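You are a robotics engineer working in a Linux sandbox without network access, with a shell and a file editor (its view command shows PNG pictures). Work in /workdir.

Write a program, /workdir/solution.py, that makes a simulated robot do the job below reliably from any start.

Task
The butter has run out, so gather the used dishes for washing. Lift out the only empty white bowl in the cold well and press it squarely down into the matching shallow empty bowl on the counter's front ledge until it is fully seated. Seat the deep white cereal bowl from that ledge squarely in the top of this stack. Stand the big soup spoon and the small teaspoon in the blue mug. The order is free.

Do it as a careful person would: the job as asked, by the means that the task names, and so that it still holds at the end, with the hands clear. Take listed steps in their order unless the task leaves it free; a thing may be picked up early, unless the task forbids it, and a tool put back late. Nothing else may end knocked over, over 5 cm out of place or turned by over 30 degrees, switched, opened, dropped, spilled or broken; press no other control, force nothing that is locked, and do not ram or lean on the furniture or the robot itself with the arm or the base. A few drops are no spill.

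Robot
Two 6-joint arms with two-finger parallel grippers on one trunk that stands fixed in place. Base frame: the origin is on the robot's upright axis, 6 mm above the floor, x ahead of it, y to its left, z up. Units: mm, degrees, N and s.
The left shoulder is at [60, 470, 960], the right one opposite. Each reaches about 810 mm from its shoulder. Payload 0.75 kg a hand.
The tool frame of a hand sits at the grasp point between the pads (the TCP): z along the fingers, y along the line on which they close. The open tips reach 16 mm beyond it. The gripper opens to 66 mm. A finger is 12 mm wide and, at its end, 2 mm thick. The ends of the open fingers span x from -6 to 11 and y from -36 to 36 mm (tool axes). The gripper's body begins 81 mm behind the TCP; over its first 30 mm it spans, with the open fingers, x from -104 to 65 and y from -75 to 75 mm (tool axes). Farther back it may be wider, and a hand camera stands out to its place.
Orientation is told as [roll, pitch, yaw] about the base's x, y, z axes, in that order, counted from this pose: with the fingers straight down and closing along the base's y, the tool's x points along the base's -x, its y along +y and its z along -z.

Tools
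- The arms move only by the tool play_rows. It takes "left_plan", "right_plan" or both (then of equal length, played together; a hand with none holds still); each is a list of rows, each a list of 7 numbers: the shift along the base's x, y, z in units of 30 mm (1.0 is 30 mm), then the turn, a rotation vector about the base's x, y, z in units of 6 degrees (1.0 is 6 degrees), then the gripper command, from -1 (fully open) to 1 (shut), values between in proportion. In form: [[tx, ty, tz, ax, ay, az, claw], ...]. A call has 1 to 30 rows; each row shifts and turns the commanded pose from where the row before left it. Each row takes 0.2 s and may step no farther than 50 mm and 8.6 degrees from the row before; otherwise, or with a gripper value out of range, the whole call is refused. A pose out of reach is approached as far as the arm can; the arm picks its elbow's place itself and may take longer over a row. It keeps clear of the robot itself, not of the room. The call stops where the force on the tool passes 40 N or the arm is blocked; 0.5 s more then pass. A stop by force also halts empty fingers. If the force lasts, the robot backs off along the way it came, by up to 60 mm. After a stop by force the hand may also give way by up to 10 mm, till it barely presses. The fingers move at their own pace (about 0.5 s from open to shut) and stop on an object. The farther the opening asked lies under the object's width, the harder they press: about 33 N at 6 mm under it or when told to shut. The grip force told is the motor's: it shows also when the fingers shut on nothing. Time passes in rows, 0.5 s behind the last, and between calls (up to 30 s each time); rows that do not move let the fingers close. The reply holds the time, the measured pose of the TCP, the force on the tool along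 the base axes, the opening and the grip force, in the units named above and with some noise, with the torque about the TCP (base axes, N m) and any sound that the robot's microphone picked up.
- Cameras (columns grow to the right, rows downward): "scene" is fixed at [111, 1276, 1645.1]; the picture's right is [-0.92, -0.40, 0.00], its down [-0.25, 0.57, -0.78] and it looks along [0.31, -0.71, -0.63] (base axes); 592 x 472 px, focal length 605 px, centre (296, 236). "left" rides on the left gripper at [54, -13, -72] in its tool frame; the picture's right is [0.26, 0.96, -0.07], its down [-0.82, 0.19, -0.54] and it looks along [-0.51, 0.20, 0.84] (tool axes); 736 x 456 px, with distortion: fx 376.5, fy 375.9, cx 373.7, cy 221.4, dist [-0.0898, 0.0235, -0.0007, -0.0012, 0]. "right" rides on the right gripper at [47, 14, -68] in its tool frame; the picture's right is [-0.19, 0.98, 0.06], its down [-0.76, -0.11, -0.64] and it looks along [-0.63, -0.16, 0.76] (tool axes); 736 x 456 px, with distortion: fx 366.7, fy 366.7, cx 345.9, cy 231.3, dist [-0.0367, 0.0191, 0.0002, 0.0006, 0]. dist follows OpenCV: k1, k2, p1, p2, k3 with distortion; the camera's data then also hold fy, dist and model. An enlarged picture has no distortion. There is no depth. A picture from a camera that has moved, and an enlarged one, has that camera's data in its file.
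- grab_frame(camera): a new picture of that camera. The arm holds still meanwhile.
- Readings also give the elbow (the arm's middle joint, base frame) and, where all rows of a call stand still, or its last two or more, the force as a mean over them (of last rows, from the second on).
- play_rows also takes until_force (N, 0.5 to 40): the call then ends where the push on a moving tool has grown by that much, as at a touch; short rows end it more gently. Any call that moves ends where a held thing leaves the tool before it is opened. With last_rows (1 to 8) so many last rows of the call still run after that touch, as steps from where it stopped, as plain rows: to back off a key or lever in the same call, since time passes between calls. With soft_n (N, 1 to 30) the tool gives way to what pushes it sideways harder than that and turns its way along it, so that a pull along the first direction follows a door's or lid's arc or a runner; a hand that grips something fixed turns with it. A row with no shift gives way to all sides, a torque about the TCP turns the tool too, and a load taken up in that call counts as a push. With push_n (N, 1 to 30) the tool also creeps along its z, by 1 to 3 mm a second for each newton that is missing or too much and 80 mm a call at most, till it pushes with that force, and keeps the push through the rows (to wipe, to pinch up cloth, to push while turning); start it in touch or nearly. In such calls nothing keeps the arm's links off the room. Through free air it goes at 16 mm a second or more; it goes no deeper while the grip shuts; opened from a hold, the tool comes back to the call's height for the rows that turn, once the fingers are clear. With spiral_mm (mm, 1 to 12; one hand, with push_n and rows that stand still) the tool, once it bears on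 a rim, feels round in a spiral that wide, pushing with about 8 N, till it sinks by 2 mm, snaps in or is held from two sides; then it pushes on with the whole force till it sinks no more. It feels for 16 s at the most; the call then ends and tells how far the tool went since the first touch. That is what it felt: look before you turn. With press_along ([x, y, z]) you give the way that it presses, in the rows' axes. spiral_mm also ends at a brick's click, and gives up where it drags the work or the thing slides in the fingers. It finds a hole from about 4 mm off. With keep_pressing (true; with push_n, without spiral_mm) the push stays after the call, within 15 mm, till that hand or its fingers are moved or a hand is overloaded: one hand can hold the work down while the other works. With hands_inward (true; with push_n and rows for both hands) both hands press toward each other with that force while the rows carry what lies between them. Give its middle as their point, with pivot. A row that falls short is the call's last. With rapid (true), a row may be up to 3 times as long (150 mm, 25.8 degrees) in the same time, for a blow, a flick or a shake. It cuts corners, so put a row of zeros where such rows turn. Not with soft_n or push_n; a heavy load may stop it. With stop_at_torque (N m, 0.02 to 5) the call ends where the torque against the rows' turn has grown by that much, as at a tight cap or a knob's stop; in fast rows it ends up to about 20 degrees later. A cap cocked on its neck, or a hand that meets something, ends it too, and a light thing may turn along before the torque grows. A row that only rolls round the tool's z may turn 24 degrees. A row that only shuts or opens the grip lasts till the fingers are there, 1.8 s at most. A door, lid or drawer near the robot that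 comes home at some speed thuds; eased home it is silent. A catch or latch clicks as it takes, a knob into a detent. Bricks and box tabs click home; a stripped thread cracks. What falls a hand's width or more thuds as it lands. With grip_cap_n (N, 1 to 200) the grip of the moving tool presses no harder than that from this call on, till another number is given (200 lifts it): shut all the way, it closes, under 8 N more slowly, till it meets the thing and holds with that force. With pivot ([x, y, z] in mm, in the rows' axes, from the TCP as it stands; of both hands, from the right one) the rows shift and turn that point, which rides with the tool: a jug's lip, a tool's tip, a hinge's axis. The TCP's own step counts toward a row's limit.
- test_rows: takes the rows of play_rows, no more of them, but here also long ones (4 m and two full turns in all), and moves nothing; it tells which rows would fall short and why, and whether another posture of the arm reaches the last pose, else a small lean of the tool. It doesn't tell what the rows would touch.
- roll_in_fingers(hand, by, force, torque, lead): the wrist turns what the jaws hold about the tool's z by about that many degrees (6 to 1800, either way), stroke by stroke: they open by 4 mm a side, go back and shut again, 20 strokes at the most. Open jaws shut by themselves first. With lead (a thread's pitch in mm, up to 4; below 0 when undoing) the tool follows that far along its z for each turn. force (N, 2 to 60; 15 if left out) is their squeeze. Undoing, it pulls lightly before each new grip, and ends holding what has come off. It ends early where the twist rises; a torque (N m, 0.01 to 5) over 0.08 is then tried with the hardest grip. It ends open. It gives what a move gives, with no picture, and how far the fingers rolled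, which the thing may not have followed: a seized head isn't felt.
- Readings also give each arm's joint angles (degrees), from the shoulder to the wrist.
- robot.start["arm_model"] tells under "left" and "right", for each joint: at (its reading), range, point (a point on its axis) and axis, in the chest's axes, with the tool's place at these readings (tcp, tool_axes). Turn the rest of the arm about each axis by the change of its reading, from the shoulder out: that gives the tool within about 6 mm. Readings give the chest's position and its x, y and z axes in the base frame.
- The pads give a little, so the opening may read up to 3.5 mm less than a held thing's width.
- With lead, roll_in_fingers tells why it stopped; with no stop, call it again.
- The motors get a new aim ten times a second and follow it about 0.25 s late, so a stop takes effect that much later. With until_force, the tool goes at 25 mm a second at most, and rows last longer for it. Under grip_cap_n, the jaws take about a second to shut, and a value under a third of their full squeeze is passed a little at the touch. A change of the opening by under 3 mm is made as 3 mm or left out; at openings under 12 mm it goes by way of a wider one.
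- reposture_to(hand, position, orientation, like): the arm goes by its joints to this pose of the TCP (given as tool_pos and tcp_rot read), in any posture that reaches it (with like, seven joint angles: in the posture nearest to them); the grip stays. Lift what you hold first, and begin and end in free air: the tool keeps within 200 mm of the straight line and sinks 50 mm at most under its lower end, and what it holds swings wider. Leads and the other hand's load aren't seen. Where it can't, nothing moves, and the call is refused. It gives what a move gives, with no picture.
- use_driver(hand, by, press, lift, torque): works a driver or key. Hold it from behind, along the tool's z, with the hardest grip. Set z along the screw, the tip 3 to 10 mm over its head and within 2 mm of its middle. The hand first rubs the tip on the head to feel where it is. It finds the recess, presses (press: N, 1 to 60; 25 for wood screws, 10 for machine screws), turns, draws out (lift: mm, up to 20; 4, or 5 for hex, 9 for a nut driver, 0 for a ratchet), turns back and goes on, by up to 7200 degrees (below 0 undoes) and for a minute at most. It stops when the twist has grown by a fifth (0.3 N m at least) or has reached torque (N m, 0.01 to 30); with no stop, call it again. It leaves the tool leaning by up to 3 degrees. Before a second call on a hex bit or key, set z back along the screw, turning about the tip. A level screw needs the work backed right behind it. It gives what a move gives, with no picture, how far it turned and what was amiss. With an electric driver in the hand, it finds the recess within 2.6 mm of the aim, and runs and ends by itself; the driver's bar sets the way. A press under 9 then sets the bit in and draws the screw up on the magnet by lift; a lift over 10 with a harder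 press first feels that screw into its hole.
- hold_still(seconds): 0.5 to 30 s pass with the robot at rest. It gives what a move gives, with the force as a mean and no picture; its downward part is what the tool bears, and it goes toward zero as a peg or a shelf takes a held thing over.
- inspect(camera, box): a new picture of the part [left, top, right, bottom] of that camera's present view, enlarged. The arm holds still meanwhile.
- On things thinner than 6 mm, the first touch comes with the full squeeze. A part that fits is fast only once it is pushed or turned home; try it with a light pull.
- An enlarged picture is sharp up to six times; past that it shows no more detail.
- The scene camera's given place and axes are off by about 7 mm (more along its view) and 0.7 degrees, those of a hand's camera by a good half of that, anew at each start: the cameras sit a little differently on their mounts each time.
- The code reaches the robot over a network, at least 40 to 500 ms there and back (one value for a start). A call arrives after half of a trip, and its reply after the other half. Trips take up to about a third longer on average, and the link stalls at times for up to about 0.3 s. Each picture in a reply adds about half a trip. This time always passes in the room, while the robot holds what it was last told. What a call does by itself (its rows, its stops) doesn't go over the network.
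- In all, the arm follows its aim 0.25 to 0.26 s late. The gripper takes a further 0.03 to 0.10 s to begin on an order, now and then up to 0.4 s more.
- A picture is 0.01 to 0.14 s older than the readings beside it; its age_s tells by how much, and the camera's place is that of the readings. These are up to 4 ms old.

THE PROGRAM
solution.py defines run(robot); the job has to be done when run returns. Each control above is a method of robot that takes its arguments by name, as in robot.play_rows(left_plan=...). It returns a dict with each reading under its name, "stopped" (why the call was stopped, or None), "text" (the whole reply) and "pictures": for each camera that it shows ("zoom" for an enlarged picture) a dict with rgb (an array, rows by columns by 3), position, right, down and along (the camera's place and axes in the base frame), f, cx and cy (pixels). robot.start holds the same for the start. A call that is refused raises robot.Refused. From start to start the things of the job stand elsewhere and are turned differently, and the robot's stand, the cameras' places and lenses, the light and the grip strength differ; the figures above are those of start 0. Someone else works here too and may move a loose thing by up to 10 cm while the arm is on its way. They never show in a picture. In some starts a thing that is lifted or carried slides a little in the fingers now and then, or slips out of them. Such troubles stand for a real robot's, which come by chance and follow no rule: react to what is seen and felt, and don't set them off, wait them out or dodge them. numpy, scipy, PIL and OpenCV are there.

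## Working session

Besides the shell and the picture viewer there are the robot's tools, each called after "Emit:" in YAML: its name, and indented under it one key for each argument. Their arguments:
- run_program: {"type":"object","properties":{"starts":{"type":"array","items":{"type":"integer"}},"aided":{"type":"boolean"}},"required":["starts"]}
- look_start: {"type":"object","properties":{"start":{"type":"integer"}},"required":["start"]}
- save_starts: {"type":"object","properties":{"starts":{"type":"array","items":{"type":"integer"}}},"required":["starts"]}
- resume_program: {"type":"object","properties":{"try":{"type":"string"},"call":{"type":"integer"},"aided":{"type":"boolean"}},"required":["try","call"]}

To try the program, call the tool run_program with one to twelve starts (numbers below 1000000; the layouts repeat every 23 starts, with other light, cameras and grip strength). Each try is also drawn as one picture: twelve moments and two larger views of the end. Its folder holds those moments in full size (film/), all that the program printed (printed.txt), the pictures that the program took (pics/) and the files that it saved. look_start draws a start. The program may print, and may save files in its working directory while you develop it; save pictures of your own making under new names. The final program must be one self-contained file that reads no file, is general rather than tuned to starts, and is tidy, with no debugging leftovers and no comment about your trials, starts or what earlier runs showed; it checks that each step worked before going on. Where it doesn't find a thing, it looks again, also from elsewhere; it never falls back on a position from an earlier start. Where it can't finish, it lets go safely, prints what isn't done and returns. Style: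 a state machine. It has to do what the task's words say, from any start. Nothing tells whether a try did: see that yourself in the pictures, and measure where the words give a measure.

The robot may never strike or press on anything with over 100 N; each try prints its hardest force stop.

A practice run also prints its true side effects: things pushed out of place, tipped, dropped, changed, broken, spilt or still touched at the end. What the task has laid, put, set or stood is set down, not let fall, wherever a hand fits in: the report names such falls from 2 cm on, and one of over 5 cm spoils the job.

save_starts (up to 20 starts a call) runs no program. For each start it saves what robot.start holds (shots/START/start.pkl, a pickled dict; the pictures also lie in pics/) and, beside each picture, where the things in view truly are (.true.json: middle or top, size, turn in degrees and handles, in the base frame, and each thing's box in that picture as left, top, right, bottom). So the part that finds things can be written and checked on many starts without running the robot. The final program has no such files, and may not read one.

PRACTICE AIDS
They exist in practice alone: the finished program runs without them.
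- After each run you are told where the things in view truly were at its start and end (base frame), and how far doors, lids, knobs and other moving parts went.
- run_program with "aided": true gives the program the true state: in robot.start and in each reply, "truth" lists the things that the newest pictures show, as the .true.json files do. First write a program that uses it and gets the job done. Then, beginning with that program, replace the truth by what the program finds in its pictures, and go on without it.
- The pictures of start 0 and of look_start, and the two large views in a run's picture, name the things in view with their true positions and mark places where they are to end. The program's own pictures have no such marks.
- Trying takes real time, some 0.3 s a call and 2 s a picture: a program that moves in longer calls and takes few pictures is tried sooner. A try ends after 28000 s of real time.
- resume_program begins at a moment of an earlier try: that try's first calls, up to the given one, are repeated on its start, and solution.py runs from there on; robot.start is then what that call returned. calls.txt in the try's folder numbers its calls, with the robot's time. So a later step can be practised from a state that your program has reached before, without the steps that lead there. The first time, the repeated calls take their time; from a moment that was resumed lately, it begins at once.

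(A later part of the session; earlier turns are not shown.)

```bash
cd /workdir; cat src/g_room.py
```

```text
# ------------------------------------------------------------------ looking round

def well_edge(pictures, middle, inward):
    """The well's near edge, where the dark ledge ends: a point on it and the way across."""
    angle, distance = bearing(inward), 130.0
    shades = [np.log(blur(picture.rgb.mean(2), 1.0) + 10) for picture in pictures]
    for angles, distances, step in ((np.arange(-45, 46, 1.5), np.arange(-70, 100, 3.0), 5.0),
                                    (np.arange(-2, 2.1, 0.25), np.arange(-6, 6.1, 0.5), 1.2)):
        ways = heading(angle + angles)[:, None, None]
        feet = middle - ways * (distance + distances)[:, None, None]
        lines = feet + np.cross(UP, ways) * np.arange(-250, 251, 10.0)[:, None]
        score, count = 0, 1
        for picture, shade in zip(pictures, shades):
            before, beyond = lines - ways * step, lines + ways * step
            seen = picture.sees(before) & picture.sees(beyond) & (((feet - picture.pose.p) * ways).sum(-1) > 0)
            rise = np.clip(picture.sample(shade, beyond) - picture.sample(shade, before), -1.5, 1.5)
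            score, count = score + (rise * seen).sum(2), count + seen.sum(2)
        best = np.unravel_index(score.argmax(), score.shape)
        if score[best] < 0.3 * count[best] + 5:
            raise Setback("the well's edge is not seen")
        angle, distance = angle + angles[best[0]], distance + distances[best[1]]
    return middle - heading(angle) * distance, heading(angle)


def mug_handle(pictures, mug):
    """The way the mug's handle points: where it is blue beside the mug in all pictures."""
    bend = np.radians(np.arange(-60, 61, 20))[:, None, None]
    points = mug.rim + AROUND * (MUG.radius + 4 + 27 * np.cos(bend)) + UP * (29 * np.sin(bend) - 42)
    blue, count = 0, 3
    for picture in pictures:
        seen = picture.without([mug.hull]).sees(points)
        blue += (np.clip(blueness(picture.sample(blur(picture.rgb, 1.0), points)), -0.05, 0.15) * seen).sum(0)
        count += seen.sum(0)
    return AROUND[gaussian_filter1d(blue / count, 2, mode="wrap").argmax()]


class Room:
    """Takes the pictures and keeps track of where things are."""

    def __init__(self, robot):
        self.robot = robot
        self.survey = Survey({side: Kinematics(robot.start, side) for side in SIDES})
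        self.arms = {side: Arm(robot, side, self.survey, self.obstacles) for side in SIDES}
        self.scene = Picture(robot.start["pictures"]["scene"], "scene")
        self.base = Dish(self.survey, "shallow bowl", SHALLOW)
        self.cereal = Dish(self.survey, "cereal bowl", DEEP)
        self.butter = Dish(self.survey, "butter bowl", SHALLOW, WELL_GUESS)
        self.mug = Dish(self.survey, "blue mug", MUG)
        self.dishes = [self.base, self.cereal, self.butter, self.mug]
        self.spoons = [Spoon("teaspoon", TEASPOON), Spoon("soup spoon", SOUP_SPOON)]
        self.stack = self.base
        self.counter, self.handle, self.others, self.calibrated = None, None, {}, []

    @property
    def known(self):
        return [dish for dish in self.dishes if dish.known]

    @property
    def on_ledge(self):
        return [dish for dish in self.known if dish.height > 0]

    def on_counter(self, point):
        return level(point) + UP * self.survey.counter

    def things(self):
        """The shapes of the loose things, by name."""
        things = {dish.name: Drum(dish.rim, dish.shape.radius) for dish in self.known}
        things.update({spoon.name: spoon.rod for spoon in self.spoons if spoon.pose})
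        if self.mug.known and self.handle is not None:
            for down in (22, 45, 66):
                root = self.mug.rim - UP * down + self.handle * (MUG.radius + 12)
                things["handle", down] = Rod(root, root + self.handle * 13, 15)
        return {**things, **self.others}

    def obstacles(self, side=None):
        """The things and the counter and, for the arm on one side, the other arm."""
        obstacles = {**self.things(), "counter": self.counter or Drum(self.on_counter(UP), 5000)}
        for other in self.arms.values():
            if side and other.side != side:
                _, elbow, wrist = other.kinematics.chain(other.told_joints)
                obstacles.update(arm=Rod(elbow, wrist, 50), hand=Rod(wrist, other.told.apply([0, 0, -80]), 120))
        return obstacles

    def shoot(self, camera, box=None):
        """A new picture, in which what the robot itself hides counts as not seen."""
        if box:
            data = self.robot.inspect(camera=camera, box=box)["pictures"]["zoom"]
        else:
            data = self.robot.grab_frame(camera=camera)["pictures"][camera]
        arm = self.arms.get(camera)
        picture = Picture(data, camera, arm.told, arm.told_joints, arm.gap) if arm else Picture(data, camera)
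        picture.pose = self.survey.camera_pose(picture)
        if camera == "scene":
            for arm in self.arms.values():
                arm.cover(picture, 5)
        return picture

    def zoom(self, point, half):
        """An enlarged picture of the scene camera's, `half` to each side of a point."""
        self.scene.pose = self.survey.camera_pose(self.scene)
        reach = np.minimum(half / self.scene.pixel_size(point) / self.scene.size[1], 0.49) * self.scene.size
        middle = np.clip(self.scene.project(point), reach, self.scene.size - reach)
        return self.shoot("scene", [int(v) for v in (*(middle - reach), *(middle + reach))])

    def clear_zoom(self, point, half):
        """The same with no arm and no arm's shadow near."""
        self.park(*self.arms.values())
        return self.zoom(point, half)

    def look(self, arm, target, distance, *angles):
        if not len(arm.load):
            arm.opening = FULL_GAP
        arm.travel(arm.view_of(target, distance, *angles))
        return self.shoot(arm.side)

    def park(self, *arms):
        for arm in arms:
            rest = Pose(arm.kinematics.shoulder + [240, 0, 200], FINGERS_DOWN)
            if norm(arm.pose.p - rest.p) > 25:
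                arm.travel(rest, 50)

    def use(self, arm):
        """Makes an arm ready for work, with the other one out of its way."""
        self.park(*(other for other in self.arms.values() if other is not arm))
        if self.calibrated and arm not in self.calibrated:
            self.calibrate(arm)
        return arm

    def nearest_arm(self, *points):
        return min(self.arms.values(),
                   key=lambda arm: max(map(arm.distance_to, points)) - 150 * (arm in self.calibrated))

    def sweep(self, targets):
        """Yields a hand's picture of each of these places that can be viewed, and the place."""
        for target in targets:
            arm = self.nearest_arm(target)
            if arm.distance_to(target) < 850:
                yield self.look(self.use(arm), target, 330), target

    def is_free(self, rim, dish):
        """Whether no other dish is known to be where this one would have its rim."""
        share = 0.25 if dish.fallen else 0.8
        return all(norm(level(rim - other.rim)) > share * (dish.shape.radius + other.shape.radius)
                   or abs(rim[2] - other.rim[2]) > 90 for other in self.known if other is not dish)

    def spot_dishes(self, picture, centre, half, dishes):
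        """Searches a picture for those of the dishes whose places aren't known."""
        for dish in dishes:
            if dish.known:
                continue
            if self.stack.known and picture.camera == "scene":
                centre, half = self.stack.rim, 520
            at = self.on_counter(centre) + UP * dish.height
            if dish is self.mug:
                fits = filter(None, [mug_in(picture, at, half)])
            elif dish.height < 0:
                fits = [fit for score, fit in bowls_in(picture, [SHALLOW], at, half)
                        if score > 0.25 and is_empty(picture, SHALLOW, fit.pose)
                        and self.is_free(picture.onto(fit.pose.p, at[2] + 145), dish)]
            else:
                fits = [fit for score, fit in bowls_in(picture, [SHALLOW, DEEP], at, half) if score > 0.42]
            for fit in fits:
                strayed = self.counter and norm(fit.pose.p - dish.rim) > 300
                if not dish.known and not strayed and self.is_free(fit.pose.p, dish):
                    dish.put(fit.pose, dish.height, 2 if dish is self.mug else 15)
                    dish.note(picture, fit)
        self.survey.solve()
        return all(dish.known for dish in dishes)

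    def seek_dishes(self, dishes):
        """Searches for dishes with the scene camera, and then with the hands' from place to place."""
        ahead = np.array([500.0, 0, 0])
        if self.spot_dishes(self.shoot("scene"), ahead, 1000, dishes):
            return
        places = [self.on_counter(arm.kinematics.shoulder + heading(way) * far)
                  for arm in self.arms.values() for way in (-40, 0, 40) for far in (400, 600)]
        near = self.known[0].rim if self.known else ahead
        for picture, place in self.sweep(sorted(places, key=lambda place: norm(place - near))):
            if self.spot_dishes(picture, place, 350, dishes):
                return
        raise Setback("not found: " + ", ".join(dish.name for dish in dishes if not dish.known))

    def unhidden(self, dish, picture):
        """The picture without the parts in which the ledge or a nearer dish hides this one."""
        eye = picture.pose.p
        hulls = [other.hull for other in self.on_ledge if norm(other.rim - eye) < norm(dish.rim - eye)]
        return picture.without(hulls + (self.counter.tiles if self.counter and dish.height < 0 else []))

    def sight(self, dish, picture, reach, rise, least):
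        """How a picture shows a dish that is within `reach` of its known place, or None."""
        picture, swing = self.unhidden(dish, picture), turn_vector(dish.pose.R)
        if picture.sees(dish.pose.apply(AROUND * dish.shape.radius)).mean() < least - reach / 300:
            return None
        rise, tilt = (30, 5) if dish.fallen else (rise, 2)
        for score, pose in ring_candidates(picture, dish.shape, dish.rim, reach, rise, 3, swing):
            fit = fit_vessel(picture, dish.shape, pose, shift=(60, 60, rise), tilt=tilt)
            if not (fit and fit.seen > least and self.is_free(fit.pose.p, dish)
                    and abs(fit.pose.p[2] - dish.rim[2]) < 2 * rise + 10):
                continue
            if dish is self.mug and norm(pose.p - dish.rim) > 45 and wall_blueness(picture, pose.p) < 0.03:
                continue
            clarity = fit.support + score / fit.seen
            if dish.height > 0 and clarity > (0.95 if picture.apart(fit.pose.p, dish.rim) < 6 else 1.12):
                return fit
            if dish.height < 0 and clarity > 0.85 and is_empty(picture, dish.shape, fit.pose):
                return fit
        return None

    def observe(self, picture, dishes, reach=115.0, rise=10.0, least=0.4):
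        """Learns from a picture where these dishes stand. Returns those that it shows."""
        fits = {dish: self.sight(dish, picture, reach, rise, least) for dish in dishes}
        notes = {dish: dish.note(picture, fit) for dish, fit in fits.items() if fit}
        self.survey.solve()
        for dish, sighting in notes.items():
            dish.known = True
            if picture.apart(dish.rim, dish.rim - self.survey.difference(sighting)[:3]) > 5:
                self.survey.sightings = [s for s in self.survey.sightings if s is not sighting]
                dish.put(sighting.fit.pose, dish.height, 2)
                dish.note(picture, sighting.fit)
                self.survey.solve()
                if dish is self.mug and self.handle is not None:
                    self.handle = mug_handle([picture], dish)
        picture.pose = self.survey.camera_pose(picture)
        return list(notes)

    def locate(self, dish, arm):
        """Finds a dish afresh: about where it was, else wherever it is."""
        for view in ((300, 0, 10, 0), (330, 60, 10, 15), (300, -60, 20, -10)):
            if dish in self.observe(self.look(arm, dish.rim, *view), self.known):
                return
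            if not self.observe(self.zoom(dish.rim, 220), [dish], 160):
                break
        self.park(arm)
        if not self.observe(self.zoom(dish.rim, 220), [dish], 160):
            dish.known = False
            self.seek_dishes([dish])
            self.observe(self.look(arm, dish.rim, 300), self.known)

    def find_again(self, dish, arm):
        """Finds a dish that a laden arm hides, and brings the arm back if the dish is where it was."""
        pose, rim = arm.pose, dish.rim
        arm.travel(arm.aside(self.sight_line(rim)), 20)
        if not self.observe(self.zoom(rim, 220), [dish], 160):
            raise Setback(f"the {dish.name} is not seen")
        if norm(dish.rim - rim) < 15:
            arm.travel(pose, 20)

    def can_lie(self, points):
        """Whether a thing with these points neither floats nor is sunk in the counter."""
        lowest = points[:, 2].min() - self.survey.counter
        return WELL_GUESS - 25 < lowest < 50 and self.counter.distance(points).min() > -20

    def seek_fallen(self, bowl, lost):
        """Searches between a bowl's old place and where it was lost. Returns whether it lies to be picked up.

        That is so if it is outside the stack, or jammed aslant on top of two bowls.
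        """
        lost, before, on_top = self.on_counter(lost), bowl.pose, []
        middle = (lost + self.on_counter(bowl.rim)) / 2
        places = [bowl.rim + UP * 15, lost + UP * 75, middle - UP * 70, self.stack.rim + UP * 15]
        views = itertools.chain(((self.clear_zoom(place, 240), place) for place in places), self.sweep(places))
        for picture, place in views:
            self.observe(picture, self.on_ledge, 45)
            outside = []
            for fit in fallen_bowls_in(picture, bowl.shape, place, 160):
                if not self.can_lie(fit.pose.apply(bowl.shape.skin)):
                    continue
                if picture.apart(fit.pose.p, self.stack.rim + UP * bowl.shape.nesting) < 35:
                    on_top.append((fit.support, (picture, fit)))
                elif all(picture.apart(fit.pose.p, dish.rim) > 35 for dish in self.known):
                    outside.append((fit.support, (picture, fit)))
            if outside:
                if self.pin_down(bowl, *top_rated(outside)):
                    return True
                bowl.put(before, before.p[2] - self.survey.counter, 20)
                bowl.known = False
        picture, fit = top_rated(on_top) or (None, None)
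        if not fit or fit.pose.tilt < 13 or self.stack is self.base:
            return False
        self.pin_down(bowl, picture, fit)
        return True

    def pin_down(self, bowl, first, fit):
        """Looks at a fallen bowl from two more sides, since one picture may leave open which way it leans.

        Returns whether more than one of the pictures shows it.
        """
        bowl.fallen, rim = True, fit.pose.p
        bowl.put(fit.pose, rim[2] - self.survey.counter, 20)
        arm = self.use(self.nearest_arm(rim))
        more = [self.look(arm, rim, 300, 0, 10, leftward) for leftward in (-18, 18)]
        pictures, rated = [first, *more], []
        for picture, fit in [(first, fit), *((p, f) for p in more for f in fallen_bowls_in(p, bowl.shape, rim, 50))]:
            refits = [fit_vessel(other, bowl.shape, fit.pose, 9, (8, 8, 8), 1) for other in pictures]
            rated.append((sum(refit.support for refit in refits if refit), (picture, fit)))
        picture, fit = top_rated(rated)
        bowl.put(fit.pose, fit.pose.p[2] - self.survey.counter, 20)
        bowl.note(picture, fit)
        return any([self.observe(other, [bowl], 30) for other in pictures if other is not picture])

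    def covers_stack(self, bowl):
        return self.stack is not self.base and norm(level(bowl.rim - self.stack.rim)) < 1.4 * bowl.shape.radius

    def sight_line(self, point):
        return Rod(point, self.scene.pose.p, 0)

    def scene_view(self, arm):
        """What the scene camera can see past the dishes and the arm other than this one."""
        view = self.scene.without([dish.hull + UP * 10 for dish in self.on_ledge])
        for other in self.arms.values():
            if other is not arm:
                other.cover(view, 15)
        return view

    def stands_still(self, dish, picture):
        """Whether a picture shows enough of a dish's outline just where it is known to be."""
        fit = fit_vessel(self.unhidden(dish, picture), dish.shape, dish.pose, 7, (3, 3, 2), 0.5)
        return bool(fit) and fit.support > 0.6 and norm(fit.pose.p - dish.rim) < 8

    def calibrate(self, arm):
        """Looks at the ledge from several sides, which shows the errors of the arm's readings."""
        dishes = sorted(self.on_ledge, key=lambda dish: abs(arm.distance_to(dish.rim) - 450))
        dishes = dishes[:1] + [dish for dish in dishes[1:] if arm.distance_to(dish.rim) < 750]
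        pictures, sightings = [], 0
        for k, view in enumerate(((330, 0, 15, 0), (300, 65, 0, 20), (270, 110, 30, 0),
                                  (280, -10, -5, -22), (270, -75, 25, -10), (250, 0, 35, 15))):
            with contextlib.suppress(Setback):
                pictures.append(self.look(arm, dishes[k % len(dishes)].rim, *view))
                sightings += len(self.observe(pictures[-1], self.on_ledge, 115, 30 if sightings < 4 else 10))
        if sightings < 3:
            raise Setback(f"the {arm.side} camera doesn't see the dishes")
        for picture in pictures:
            picture.pose = self.survey.camera_pose(picture)
        self.calibrated.append(arm)
        return pictures

    def tell_bowls_apart(self):
        """Of the two bowls on the ledge, the one with the higher rim is the cereal bowl."""
        if self.base.height > self.cereal.height:
            bowls, poses = (self.base, self.cereal), (self.cereal.pose, self.base.pose)
            self.survey.sightings = [s for s in self.survey.sightings if s.size not in [b.name for b in bowls]]
            for bowl, pose in zip(bowls, poses):
                bowl.put(pose, bowl.shape.height, 15)
            for bowl in bowls:
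                self.observe(self.zoom(bowl.rim, 120), [bowl], 40, 25)
            return True
        return False

    def map_out(self):
        """Finds the dishes, the well's edge and the mug's handle."""
        self.seek_dishes(self.dishes)
        for dish in self.dishes:
            self.observe(self.zoom(dish.rim, dish.shape.radius + 45), [dish], 60, 25)
        self.tell_bowls_apart()
        well = self.zoom(self.butter.rim, 240)
        pictures = self.calibrate(self.use(self.nearest_arm(self.butter.rim)))
        if self.tell_bowls_apart():
            for picture in pictures:
                self.observe(picture, [self.base, self.cereal])
        for dish in self.on_ledge:
            dish.expect(dish.pose, dish.shape.height, 0.7)
        self.butter.expect(self.butter.pose, WELL_GUESS + SHALLOW.height, 2.5)
        self.survey.solve()
        for picture in (well, *pictures):
            picture.pose = self.survey.camera_pose(picture)
        self.counter = Counter(*well_edge([p.without([dish.hull for dish in self.on_ledge]) for p in pictures],
                                          self.on_counter(self.butter.rim),
                                          self.butter.rim - (self.base.rim + self.cereal.rim) / 2))
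        self.handle = mug_handle(pictures, self.mug)
        self.spot_food(well)

    def spot_food(self, picture):
        """Notes the heaped bowls round the butter bowl, and the trays at its foot."""
        rim = self.butter.rim
        self.others["food"] = Drum(rim - UP * 10, 1000)
        picture = self.unhidden(self.butter, picture).without([self.butter.hull])
        heaps = [(score, other.p) for score, other in ring_candidates(picture, SHALLOW, rim, 230, 2, 4)
                 if 1.9 < norm(other.p - rim) / SHALLOW.radius < 3.2 and self.counter.beyond_edge(other.p) > 50
                 and not is_empty(picture, SHALLOW, other)]
        for k, (score, other) in enumerate(heaps):
            if score > max(0.2, 0.8 * heaps[0][0]):
                self.others["heaped bowl", k] = Drum(other + UP * 35, SHALLOW.radius)

    def held_bowl(self, arm, shape, held):
        """How the scene camera shows a bowl to sit in a hand, or None; it also finds the stack again."""
        guess = arm.pose.times(held)
        picture = self.zoom((guess.p + self.stack.rim) / 2, 170)
        slides = np.outer([0, 10, 20], arm.pose.R[:, 2])
        fit = fit_tilted(picture, shape, guess, arm.pose.p, (4, 4, 3), 0.7, slides)
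        hull = (fit.pose if fit else guess).apply(shape.skin * 1.05)
        seen = self.observe(picture.without([hull]), [self.stack], least=0.25)
        return (arm.pose.inverse().times(fit.pose) if fit else None), bool(seen)

    def add_to_stack(self, bowl):
        bowl.shape, bowl.fallen = bowl.shape.nested_in(self.stack.shape), False
        bowl.put(self.stack.pose, bowl.shape.height, 2)
        self.stack.known, self.stack = False, bowl

    def top_of_stack(self, arm):
        """The pose of the stack's top bowl, from the far half of its rim, where no other rim is beside it."""
        bowl = self.stack
        self.park(arm)
        for view in (None, (300, 0, 40, 0), (300, 40, 25, 25)):
            picture = self.look(arm, bowl.rim, *view) if view else self.zoom(bowl.rim, 130)
            self.observe(picture, [bowl])
            near = bowl.shape.skin[bowl.shape.skin @ unit(level(picture.pose.p - bowl.rim)) > 10]
            fit = fit_tilted(picture.without([bowl.rim + 1.15 * near]), bowl.shape, bowl.pose, bowl.rim + UP * 25,
                             (10, 10, 3), 0.78)
            if fit and fit.seen > 0.4:
                return fit.pose
        self.locate(bowl, arm)
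        raise Setback(f"it can't be seen how the {bowl.name} sits")

    def spot_spoons(self, picture, centre, half, spoons, least=0.42):
        """Searches a picture for these spoons lying on the counter. Returns those that it shows."""
        others = [spoon for spoon in self.spoons if spoon.pose and spoon not in spoons]
        picture = picture.without([thing.hull for thing in self.on_ledge + others])
        rated = [(fit.quality - 0.05 * sum(norm(fit.pose.p - place) < 15 for place in spoon.missed_at), fit.pose, spoon)
                 for spoon in spoons
                 for fit in spoons_in(picture, spoon.shape, self.on_counter(centre), half, self.counter.bears)]
        found = []
        for quality, pose, spoon in sorted(rated, key=lambda entry: -entry[0]):
            if quality > 0.24 and spoon not in found and all(other.rod.distance(pose.p) > 5 for other in found):
                spoon.hunches.append((quality, pose))
                if quality > least:
                    spoon.pose, spoon.in_mug = pose, False
                    found.append(spoon)
        return found

    def seek_spoons(self, wanted, near=None):
        """Searches for a spoon round a place and then all along the ledge; notes the other one on the way."""
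        counter = self.counter
        middle = self.on_counter(self.mug.rim - counter.inward * counter.beyond_edge(self.mug.rim))
        away = counter.along * np.sign((self.mug.rim - self.stack.rim) @ counter.along)
        axes = np.array([away, -counter.inward * counter.LEDGE_DEPTH])
        first = [] if near is None else self.on_counter(near) + [(0, 0), (-90, 0.15), (90, -0.15)] @ axes
        zooms = ((self.zoom(place, 190), place) for place in middle + [(-20, 0.6), (220, 0.5)] @ axes)
        places = middle + [(280, 0.7), (60, 0.75), (-150, 0.75), (190, 0.3), (0, 0.2), (420, 0.4), (200, -0.2),
                           (-320, 0.7), (-250, 0.2), (-520, 0.5)] @ axes
        wanted.hunches = []
        for picture, place in itertools.chain(self.sweep(first), zooms, self.sweep(places)):
            self.observe(picture, self.on_ledge)
            missing = [spoon for spoon in self.spoons if not spoon.pose and spoon is not wanted]
            if wanted in self.spot_spoons(picture, place, 180, [wanted, *missing]):
                return True
        return False

    def locate_spoon(self, spoon, arm):
        """Finds a spoon afresh from close by, first with its length across the picture."""
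        place = spoon.pose.p
        across = (bearing(spoon.pose.R[:, 0]) - arm.bearing_to(place)) % 180 - 90
        for view in ((280, 0.7 * across), (310, 0, 25)):
            picture = self.look(arm, place, *view)
            self.observe(picture, self.on_ledge)
            if self.spot_spoons(picture, place, 25, [spoon], 0.35) or self.spot_spoons(picture, place, 130, [spoon]):
                return
        spoon.missed_at.append(place)
        spoon.pose = None
        raise Setback(f"the {spoon.name} is not where it was", place)

    def free_side_of_mug(self):
        """The way from the mug's middle that leads away from a spoon standing in it."""
        return sum((unit(level(spoon.pose.R[:, 2])) for spoon in self.spoons if spoon.in_mug), ZERO)

    def mug_picture(self):
        return self.clear_zoom(self.mug.rim + UP * 10, 140)

    def sight_in_mug(self, spoon):
        """Whether a spoon's handle is seen to stick out of the mug; notes which way it leans."""
        picture = self.mug_picture()
        if not self.observe(picture, [self.mug]):
            return False
        ways = AROUND[AROUND @ spoon.pose.R[:, 2] < 0.5] if spoon.in_mug else AROUND
        poses = [standing_poses(spoon.shape, self.mug, -slid * way, gap, [way])[0]
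                 for way in ways for slid in range(-10, 31, 5) for gap in (-8, -2)]
        pose = risen_handle(picture, spoon.backdrop, spoon.shape, poses)
        if pose:
            spoon.pose, spoon.in_mug = pose, True
        return bool(pose)

    def sight_handle(self, spoon, picture):
        """Corrects a spoon's place sideways from a close picture. Returns whether its handle is there."""
        fit = max((fit_spoon(picture, spoon.shape, spoon.pose.shifted(spoon.pose.R[:, 1] * aside))
                   for aside in (-10, -5, 0, 5, 10)), key=lambda fit: fit.handle)
        if fit.handle < 0.3:
            return False
        point = spoon.shape.handle_point(HANDLE_SHARE * spoon.shape.length)
        spoon.pose = spoon.pose.shifted(spoon.pose.R[:, 1] * spoon.pose.local(fit.pose.apply(point))[1])
        return True
```

```bash
cd /workdir; cat src/d_spoons.py src/f_arm.py
```

```text
# ------------------------------------------------------------------ spoons in pictures

class SpoonShape:
    """A spoon lying on the counter: x runs from its handle's end to its tip, z up from the counter."""

    def __init__(self, length, head, widths, heights, head_heights):
        self.length, self.head = length, head
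        end, neck = -length / 2, length / 2 - 2 * head[0]
        shares = np.array([0, 0.15, 0.35, 0.6, 0.85, 1])
        self.width = PchipInterpolator(end + shares * (neck - end), widths)
        self.height = PchipInterpolator(end + shares * (neck - end), heights)
        x = np.linspace(end + widths[0] / 2, neck - 4, 36)
        edge = np.column_stack([x, self.width(x) / 2, self.height(x)])
        oval = heading(np.linspace(155, -155, 48)) * [*head, 0]
        oval[:, 2] = np.interp(oval[:, 0], [-head[0], head[0]], head_heights)
        butt = heading(np.linspace(-110, -250, 8)) * widths[0] / 2 + edge[0] * [1, 0, 1]
        self.outline = np.vstack([edge, oval + [neck + head[0], 0, 0], edge[::-1] * [1, -1, 1], butt])
        self.normals = unit(np.cross(UP, np.roll(self.outline, -1, 0) - np.roll(self.outline, 1, 0)))
        self.parts = np.split(np.arange(120), [36, 84])
        self.beyond = np.array([np.linspace([end - 8, y, 1], [end - 45, y, 1], 12)
                                for y in np.array([-0.6, -0.5, 0, 0.5, 0.6]) * widths[0]])
        self.tip = np.array([length / 2, 0, head_heights[1]])
        self.ends = [self.outline[part] * [1, 1, 0.8] for part in (np.arange(42, 78), np.arange(-20, 12))]

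    def handle_point(self, from_end):
        x = from_end - self.length / 2
        return np.array([x, 0, self.height(x)])


SOUP_SPOON = SpoonShape(177, (24, 23), (11, 11.7, 10, 7, 5.3, 7), (1.5, 1.6, 5, 11, 16, 13.5), (13, 13.7))
TEASPOON = SpoonShape(140, (23.5, 14), (9, 9, 8, 6, 4, 4), (1.5, 1.2, 3.5, 8.5, 12.8, 12), (9.5, 11))

# `quality` rates the edges all round the outline, `handle` those in view along both sides of the handle.
SpoonFit = namedtuple("SpoonFit", "pose quality handle")


def spoon_candidates(picture, shape, centre, half, allowed, count):
    """Likely poses of a spoon lying at the height of centre, where `allowed` says it can be."""
    step, lift = 1.5, UP * 8
    grid = plane_grid(centre + lift, half + shape.length / 2, step)
    usable = allowed(grid) & picture.sees(grid) & (np.abs(grid - centre).max(2) <= half)
    if not usable.any():
        return []
    margin = int(shape.length / 2 / step)
    window = tuple(slice(max(k.min() - margin, 0), k.max() + margin) for k in np.nonzero(usable))
    grid, usable = grid[window], usable[window]
    field = blur(edge_field(picture, grid, 0.08), 0.8)
    sight = picture.pose.p - grid[usable].mean(0)
    best, best_yaw = np.zeros(usable.shape, np.float32), np.zeros(usable.shape)
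    for yaw in np.arange(0, 360, 3.0):
        R = turn([0, 0, yaw])
        points = shape.outline @ R.T - lift
        cells = (points - sight * points[:, 2:] / sight[2]) / step
        scores = [match_outline(field, cells[part], shape.normals[part] @ R.T) for part in shape.parts]
        score = (np.mean(scores, 0) + np.min(scores, 0)) / 2 * usable
        best_yaw[score > best] = yaw
        best = np.maximum(best, score)
    return [Pose(grid[cell] - lift, turn([0, 0, best_yaw[cell]])) for cell in peaks(best, 21, count)]


def edge_ratings(picture, pose, points, normals):
    """How clean an edge there is across each normal, from -1 to 1, and which of the points are seen."""
    points, normals = pose.apply(points), normals @ pose.R.T
    span, seen = max(picture.pixel_size(pose.p), 0.8), picture.sees(points)

    def energy(direction, out=0):
        before, after = (picture.sample(picture.soft, points + out * normals + direction * s) for s in (-span, span))
        return ((after - before) ** 2).mean(-1)

    across, lengthwise = energy(normals), 3 * energy(np.cross(normals, pose.R[:, 2]))
    return seen * (across - lengthwise) / (across + lengthwise + energy(normals, 3 * span + 1.5) + 0.03), seen


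def fit_spoon(picture, shape, pose):
    """Slides and turns a spoon in its own plane onto the edges, and rates how well it fits."""
    pixel = picture.pixel_size(pose.p)
    for reach in (4, 3, 2, 1.5, 1.5):
        reach = max(reach, 1.5 * pixel)
        offsets, strength, seen = edge_offsets(picture, pose.apply(shape.outline),
                                               shape.normals @ pose.R.T, reach, pixel)
        slopes = np.column_stack([shape.normals[:, :2],
                                  np.radians(np.cross(shape.outline, shape.normals)[:, 2])])
        change = np.zeros(3)
        for scale in np.geomspace(reach, reach / 3, 4):
            weight = (seen & (strength > 0.05)) / (1 + ((offsets - slopes @ change) / scale) ** 2) ** 2
            change = np.linalg.solve(slopes.T * weight @ slopes + np.eye(3), slopes.T * weight @ offsets)
        pose = pose.times(Pose(np.array([*change[:2], 0]), turn([0, 0, change[2]])))
    edge, seen = edge_ratings(picture, pose, shape.outline, shape.normals)
    parts = [edge[part].sum() / max(seen[part].sum(), 0.8 * len(part)) for part in shape.parts]
    handle = min(edge[part].sum() / max(seen[part].sum(), 14) for part in shape.parts[::2])
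    runs_on = edge_ratings(picture, pose, shape.beyond, np.array([0, 1, 0]))[0].mean(1).max()
    return SpoonFit(pose, (np.mean(parts) + min(parts)) / 2 - 0.4 * max(runs_on, 0), handle)


def fit_lying_spoon(picture, shape, pose, roll):
    """The fit of a spoon that has rolled by this much; its pose is given as if it lay flat."""
    rolled = swung(upright(np.zeros(3)), UP * 8, [roll, 0, 0])
    fit = fit_spoon(picture, shape, pose.times(rolled))
    flat = fit.pose.times(rolled.inverse())
    end, tip = picture.onto(flat.apply([[-50, 0, 0], [50, 0, 0]]), pose.p[2])
    return SpoonFit(Pose((end + tip) / 2, turn(UP * bearing(tip - end))), fit.quality - 0.03 * bool(roll), fit.handle)


def hanging_spoon(pictures, tools, shape, held):
    """How a spoon that may have slid and swung is held, or None if it isn't seen.

    The two pictures show it side by side, with the tool in these poses, so they differ just where it is.
    """
    picture, cover = pictures[1], pictures[1].changes_since(pictures[0])
    sight = unit(tools[1].local(picture.pose.p))
    along, aside = np.meshgrid(np.arange(-75, 40, 3.0), np.arange(-12, 13, 2.0))
    rated = [(0.3, None)]
    for pitch in range(-16, 71, 2):
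        pose = swung(held, UP * 10, held.R[:, 1] * pitch)
        shifts = along[..., None, None] * pose.R[:, 0] + aside[..., None, None] * unit(np.cross(pose.R[:, 0], sight))
        score = -0.03 * np.log1p((pitch / 4) ** 2 + (along / 7) ** 2 + (aside / 6) ** 2)
        for tool, edge in itertools.product(tools, map(pose.apply, shape.ends)):
            spokes, normals = edge - edge.mean(0), unit(np.cross(np.gradient(edge, axis=0), sight))
            inside, outside = edge - 0.4 * spokes, edge + 7 * normals * np.sign((normals * spokes).sum())
            score += (picture.sample(cover, tool.apply(inside + shifts))
                      - picture.sample(cover, tool.apply(outside + shifts))).mean(-1) / 4
        rated.append((score.max(), pose.shifted(pose.R[:, 0] * along.flat[score.argmax()])))
    return top_rated(rated)


def risen_handle(picture, backdrop, shape, poses):
    """Of these poses of a spoon in the mug, the one whose handle covers a strip of the backdrop, or None."""
    cover = picture.changes_since(backdrop)
    spine = np.array([shape.handle_point(k) for k in np.linspace(3, shape.length - 85, 16)])
    spine = np.vstack([spine, spine[0] - np.outer([9, 13, 17], [1, 0, 0])])

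    def rating(pose):
        across = unit(np.cross(pose.R[:, 0], pose.p - picture.pose.p))
        strips = picture.sample(cover, pose.apply(spine) + np.outer([-11, 11, -2, -1, 0, 1, 2], across)[:, None])
        on = strips[2:].max(0) - strips[:2].mean(0)
        return on[:16].mean() - 0.2 * on[16:].mean()

    best = max(poses, key=rating)
    return best if rating(best) > 0.4 else None


def spoons_in(picture, shape, centre, half, allowed):
    return [max((fit_lying_spoon(picture, shape, pose, roll) for roll in (0, -12, 12, -24, 24, 180)),
                key=lambda fit: fit.quality)
            for pose in spoon_candidates(picture, shape, centre, half, allowed, 10)]


# ------------------------------------------------------------------ one arm

FULL_GAP = 66.0
TIP = 16.0
NO_LOAD = np.zeros((0, 3))


class Setback(Exception):
    """A step did not work out. If a thing has gone missing, `place` is where it was last."""

    def __init__(self, why, place=None):
        super().__init__(why)
        self.place = place


def balls(xs, ys, zs, radius):
    return [[*point, radius] for point in itertools.product(xs, ys, zs)]


def placed(some_balls, pose):
    return np.column_stack([pose.apply(some_balls[:, :3]), some_balls[:, 3]])


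# Balls (x, y, z, radius) that fill the gripper without its fingers: rail, plate, motor and bracket.
GRIPPER = np.array(balls([-6, 6], np.linspace(-65, 65, 9), [-87], 13) + balls([-25, 25], [-15, 15], [-95], 9)
                   + balls([-28, -3], [0], [-114], 21) + balls([-58], [0], [-122], 16)
                   + balls([-97], [-10, 10], [-112], 17) + balls([-78], [-10, 10], [-120], 16))
# The same for the link behind it, which does not roll with the tool.
WRIST = np.array(balls([0], [-14, 14], [-150, -175, -200], 20) + balls([-24], [0], [-150], 21))


class Arm:
    """Moves one arm between true poses. `obstacles(side)` gives what is in its way, by name."""

    def __init__(self, robot, side, survey, obstacles):
        self.robot, self.side, self.survey, self.obstacles = robot, side, survey, obstacles
        self.kinematics = survey.kinematics[side]
        self.opening = FULL_GAP
        self.lead = np.zeros(6)  # which way each motor is pulling against its friction, from -1 to 1
        self.load = NO_LOAD  # points all over what the fingers hold, in the tool frame
        self.read(robot.start)
        lens = Picture(robot.start["pictures"][side], side, self.told, self.told_joints, FULL_GAP)
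        self.mount = self.told.inverse().times(lens.told)
        self.gripper = np.vstack([GRIPPER, [*self.mount.apply([0, 0, -9]), 13]])

    def read(self, reply):
        turned = Rotation.from_euler("xyz", reply[f"{self.side}_tcp_rot"], degrees=True).as_matrix()
        self.told = Pose(np.array(reply[f"{self.side}_tool_pos"], float), turned @ FINGERS_DOWN)
        self.told_joints = self.kinematics.joints(reply[f"{self.side}_joint angles"])
        self.force = np.array(reply[f"{self.side}_force"], float)
        self.gap = reply[f"{self.side}_finger_gap"]

    @property
    def pose(self):
        return self.survey.correction(self.side, self.told_joints).times(self.told)

    @property
    def lowest(self):
        """The height of the lowest point of the fingertips and their load."""
        return self.pose.apply([UP * TIP, *self.load])[:, 2].min()

    def joints_at(self, pose):
        """The joint readings at which the tool truly has this pose."""
        errors = self.survey.value
        return self.kinematics.inverse(pose.shifted(-errors[self.side, "shoulder"])) - errors[self.side, "joints"]

    def pose_at(self, joints):
        return self.survey.correction(self.side, joints).times(self.kinematics.forward(joints))

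    def slack(self, *poses):
        return min(self.kinematics.slack(self.joints_at(pose)) for pose in poses)

    def bearing_to(self, point):
        return bearing(point - self.kinematics.shoulder)

    def distance_to(self, point):
        return norm(level(point - self.kinematics.shoulder))

    def body(self, pose):
        """Balls that fill the gripper, the wrist and the forearm."""
        _, elbow, wrist = self.kinematics.chain(self.kinematics.inverse(pose))
        hinge = unit(np.cross(wrist - elbow, pose.R[:, 2]))
        frame = Pose(pose.p, np.column_stack([np.cross(hinge, pose.R[:, 2]), hinge, pose.R[:, 2]]))
        forearm = np.column_stack([np.linspace(elbow, wrist, 13)[:-1], np.full(12, 27)])
        return np.vstack([placed(self.gripper, pose), placed(WRIST, frame), forearm])

    def cover(self, picture, margin):
        """Marks what the arm hides in a picture as not seen."""
        picture.hide_balls(self.body(self.pose) + [0, 0, 0, margin])
        for finger in self.pose.apply(finger_sections(self.gap, 4)):
            picture.hide(np.vstack(finger))

    def clearance(self, poses, obstacles, gap=None, touching=()):
        """Least distance to the obstacles, for each pose. Fingers and load may meet those in `touching`."""
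        fingers = finger_sections(self.gap if gap is None else gap, 7).reshape(-1, 3)
        held = np.pad(np.vstack([fingers, self.load]), ((0, 0), (0, 1)))
        parts = np.array([np.vstack([placed(held, pose), self.body(pose)]) for pose in poses])
        least = np.full(len(poses), np.inf)
        for name, thing in obstacles.items():
            gaps = thing.distance(parts[..., :3]) - parts[..., 3]
            least = np.minimum(least, gaps[:, len(held) if name in touching else 0:].min(1))
        return least

    def aim(self, joints):
        """The pose to command so that the soft joints come to rest at these readings."""
        reach = self.distance_to(self.kinematics.chain(joints)[2]) / 600
        sag = np.array([0, 2.0 * reach - 0.3, 0.3, 0, 0, 0])
        friction = np.array([0.12, 0.4 + 0.6 * reach, 0.3, 0.2, 0.2, 0.2])
        return self.kinematics.forward(joints + self.lead * friction - sag)

    def send(self, steps, **options):
        """Plays rows of shifts and turns. Returns why it stopped, or None."""
        rows = [[*map(float, np.divide(step, [30, 30, 30, 6, 6, 6])), 1 - 2 * self.opening / FULL_GAP]
                for step in steps]
        for first in range(0, len(rows), 30):
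            reply = self.robot.play_rows(**{f"{self.side}_plan": rows[first:first + 30]}, **options)
            self.read(reply)
            if reply["stopped"]:
                self.lead = np.array([0, 1, 1, 0, 0, 0])
            if len(self.load) and self.gap < 0.8:
                lost, self.load = self.pose.apply(self.load), NO_LOAD
                raise Setback(f"the {self.side} hand has lost its hold", lost[lost[:, 2].argmin()])
            if reply["stopped"]:
                return reply["stopped"]
        return None

    def play(self, poses, rest=0, **options):
        """Goes through these poses, then stands for `rest` rows. Returns why it stopped, or None."""
        steps, joints = [], self.kinematics.inverse(self.told)
        before = self.aim(joints)
        for wanted in map(self.joints_at, poses):
            self.lead = np.clip(self.lead + (wanted - joints) / 0.3, -1, 1)
            pose = self.aim(wanted)
            shift, spin = pose.p - before.p, turn_vector(pose.R @ before.R.T)
            count = int(max(norm(shift) / 45, norm(spin) / 8, abs(wanted[2] - joints[2]) / 7)) + 1
            steps += [np.append(shift, spin) / count] * count
            joints, before = wanted, pose
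        return self.send(steps + [np.zeros(6)] * rest, **options)

    def grip(self, opening):
        self.opening = opening
        self.play([], rest=3)

    def line(self, goal, step):
        """Goes straight to a pose, by `step` a row. Returns why it stopped, or None."""
        start = self.pose
        count = int(max(norm(goal.p - start.p), 4 * norm(turn_vector(goal.R @ start.R.T))) / step) + 1
        return self.play([start.towards(goal, (k + 1) / count) for k in range(count)])

    def lower(self, goal, heights):
        """Comes down over a pose in stages. If something holds the tool up, it eases off and returns False."""
        for height in heights:
            pushed = 0
            for _ in range(2):
                stopped = self.line(self.raised(goal, height), 20)
                short = self.pose.p[2] - goal.p[2] - height
                if short < 0.1 * height + 5:
                    break
                pushed = 0 if stopped else pushed + short
            else:
                self.send([[0, 0, pushed / 4, 0, 0, 0]] * 4)
                return False
        return True

    def ease_down(self, height):
        """Sinks to a height in steps too short to overshoot it, unless something bears the tool before."""
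        for _ in range(int(self.pose.p[2] - height + 25) // 2):
            if self.pose.p[2] > height + 1:
                self.send([[0, 0, -2, 0, 0, 0]])

    def press(self, force, seconds):
        """Creeps straight down until the tool bears on something with that force."""
        return self.play([], rest=round(seconds / 0.2), push_n=force, press_along=[0, 0, -1])

    def stir(self, force, sense):
        """Bears down with that force while going round, in one sense or the other, in flat loops that die away."""
        rows = np.arange(31)
        loops = heading(sense * rows * 360 / 7) * np.interp(rows, [0, 2, 20, 29], [0, 13, 13, 0])[:, None]
        self.send(np.pad(np.diff(loops, axis=0), ((0, 0), (0, 3))), push_n=force, press_along=[0, 0, -1])

    def hop(self):
        """Bends a stretched elbow by an upward and a downward stroke, which leave the tool a little higher.

        If it bends while the shoulder rises, their frictions add up to a force reading that stops the arm.
        """
        joints = self.told_joints
        if joints[2] < self.kinematics.crank + 45:
            up = [(-0.6, -1)] + [(-1.7, -0.4)] * 5 + [(-1, -0.1), (-0.5, 0.2)]
            down = [(0.5, 1)] + [(0.35, 3.5)] * 4
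            self.play([self.pose_at(joints + [0, shoulder, elbow, 0, -elbow, 0])
                       for shoulder, elbow in np.cumsum(up + down, 0)])

    def lift(self, heights):
        """Rises in stages. Returns how far it got."""
        start = self.pose
        for height in heights:
            for _ in range(4):
                if self.pose.p[2] > start.p[2] + height - 8 or not self.line(self.raised(start, height), 12):
                    break
                self.hop()
        return self.pose.p[2] - start.p[2]

    def let_go(self, wider, back, up=0):
        """Opens the fingers a little and draws them back along themselves."""
        self.load = NO_LOAD
        self.grip(min(self.gap + wider, FULL_GAP))
        self.line(self.pose.shifted(UP * up - self.pose.R[:, 2] * back), 6)

    def set_down(self, goal):
        """Lowers the load from right over a pose until something bears it, and lets go."""
        self.lower(goal, [*np.arange(25, self.pose.p[2] - goal.p[2] - 10, 30)[::-1], 12, 6])
        self.press(3, 1.6)
        self.let_go(16, 40)

    def route(self, goal, margin):
        """Poses on the lowest way to goal that keeps `margin` from things, or None. A load goes in an arch."""
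        start, obstacles = self.pose, self.obstacles(self.side)
        first, last = self.joints_at(start), self.joints_at(goal)
        count = int(max(np.abs(last - first).max() / 6, norm(goal.p - start.p) / 22)) + 2
        shares = np.linspace(0, 1, count)
        swing = [self.pose_at(first + share * (last - first)) for share in shares]
        arch = UP * abs(goal.p[2] - start.p[2]) if len(self.load) else ZERO
        direct = [Pose(start.p + share * (goal.p - start.p + (1 - share) * arch), pose.R)
                  for share, pose in zip(shares, swing)]
        at_ends = np.minimum(self.clearance([start, goal], obstacles) - 5, margin)
        for lift, way in itertools.product((0, 20, 45, 75, 110, 160, 220), (direct, swing)):
            ramp = np.arange(0, lift, 20)
            poses = ([self.raised(start, by) for by in ramp] + [self.raised(pose, lift) for pose in way]
                     + [self.raised(goal, by) for by in ramp[::-1]])
            joints = np.array([self.joints_at(pose) for pose in poses])
            gained = 3 * (len(ramp) + np.arange(count))
            across = np.clip(np.minimum(at_ends[0] + gained, at_ends[1] + gained[::-1]), 5, margin)
            wanted = np.concatenate([np.full(len(ramp), at_ends[0]), across, np.full(len(ramp), at_ends[1])])
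            if (self.slack(*poses) > min(self.slack(start, goal), 3) - 2
                    and np.abs(np.diff(joints, axis=0)).max() < 25
                    and (self.clearance(poses, obstacles) >= wanted).all()):
                return poses[1:]
        return None

    def within_reach(self, pose, slack=3.0):
        """A pose with the fingers tipped outward as far as it takes to leave the joints that much slack."""
        across = heading(self.bearing_to(pose.p) - 90)
        for tip in range(0, 50, 2):
            tipped = Pose(pose.p, turn(across * tip) @ pose.R)
            if self.slack(tipped) >= slack - 1e-6:
                break
        return tipped

    def raised(self, pose, by):
        return self.within_reach(pose.shifted(UP * by), min(self.slack(pose), 3))

    def aside(self, sight):
        """A pose near the present one in which the arm and its load are out of a line of sight."""
        pose, obstacles = self.pose, self.obstacles(self.side)
        inward = -heading(self.bearing_to(pose.p))
        poses = [swung(self.raised(pose.shifted(inward * back), up), self.kinematics.shoulder, UP * swing)
                 for back, up, swing in itertools.product((0, 60, 120), (20, 70), range(-24, 25, 6))]
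        poses = [p for p in poses if self.slack(p) > 3 and self.clearance([p], obstacles)[0] > 20]
        return max(poses + [pose], key=lambda p: min(self.clearance([p], {"": sight})[0], 110) - norm(p.p - pose.p) / 9)

    def view_of(self, target, distance, yaw=0.0, outward=10.0, leftward=0.0, margin=45.0):
        """The safe pose nearest to the one asked for that has target in the clear part of the picture."""
        obstacles, facing = self.obstacles(self.side), turn([0, 0, self.bearing_to(target)])
        above_fingers = FINGERS_DOWN @ self.mount.R @ [0, -0.25, 1]
        aim = turn(swing_between(above_fingers, -UP)) @ FINGERS_DOWN
        changes = np.array(list(itertools.product((0, -35, 35, 70, 120), (0, -25, 25, -50, 50, -90, 90),
                                                  range(-30, 51, 10), (0, -15, 15))))
        for change in changes[np.argsort(norm(changes / [40, 25, 10, 15]))]:
            far, spin, out, left = change + [distance, yaw, outward, leftward]
            sight = facing @ turn([left, -out, 0])
            R = sight @ turn([0, 0, spin]) @ aim
            pose = Pose(target + sight[:, 2] * far - R @ self.mount.p, R)
            if self.slack(pose) > 7 and self.clearance([pose], obstacles)[0] > margin:
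                return pose
        raise Setback(f"the {self.side} camera can't be brought over there")

    def travel(self, goal, margin=30.0):
        """Goes round things to a pose. The joints' friction alone can stop it, so it goes on while it gains."""
        stops = []
        while len(stops) < 12 and sum(norm(stop - self.pose.p) < 6 for stop in stops) < 3:
            poses = self.route(goal, margin) or self.route(goal, margin / 2)
            if not poses:
                raise Setback(f"no clear way for the {self.side} arm")
            if not self.play(poses, rest=1) and norm(self.pose.p - goal.p) < 35:
                return
            stops.append(self.pose.p)
            self.hop()
        raise Setback(f"the {self.side} arm is stopped on its way")
```

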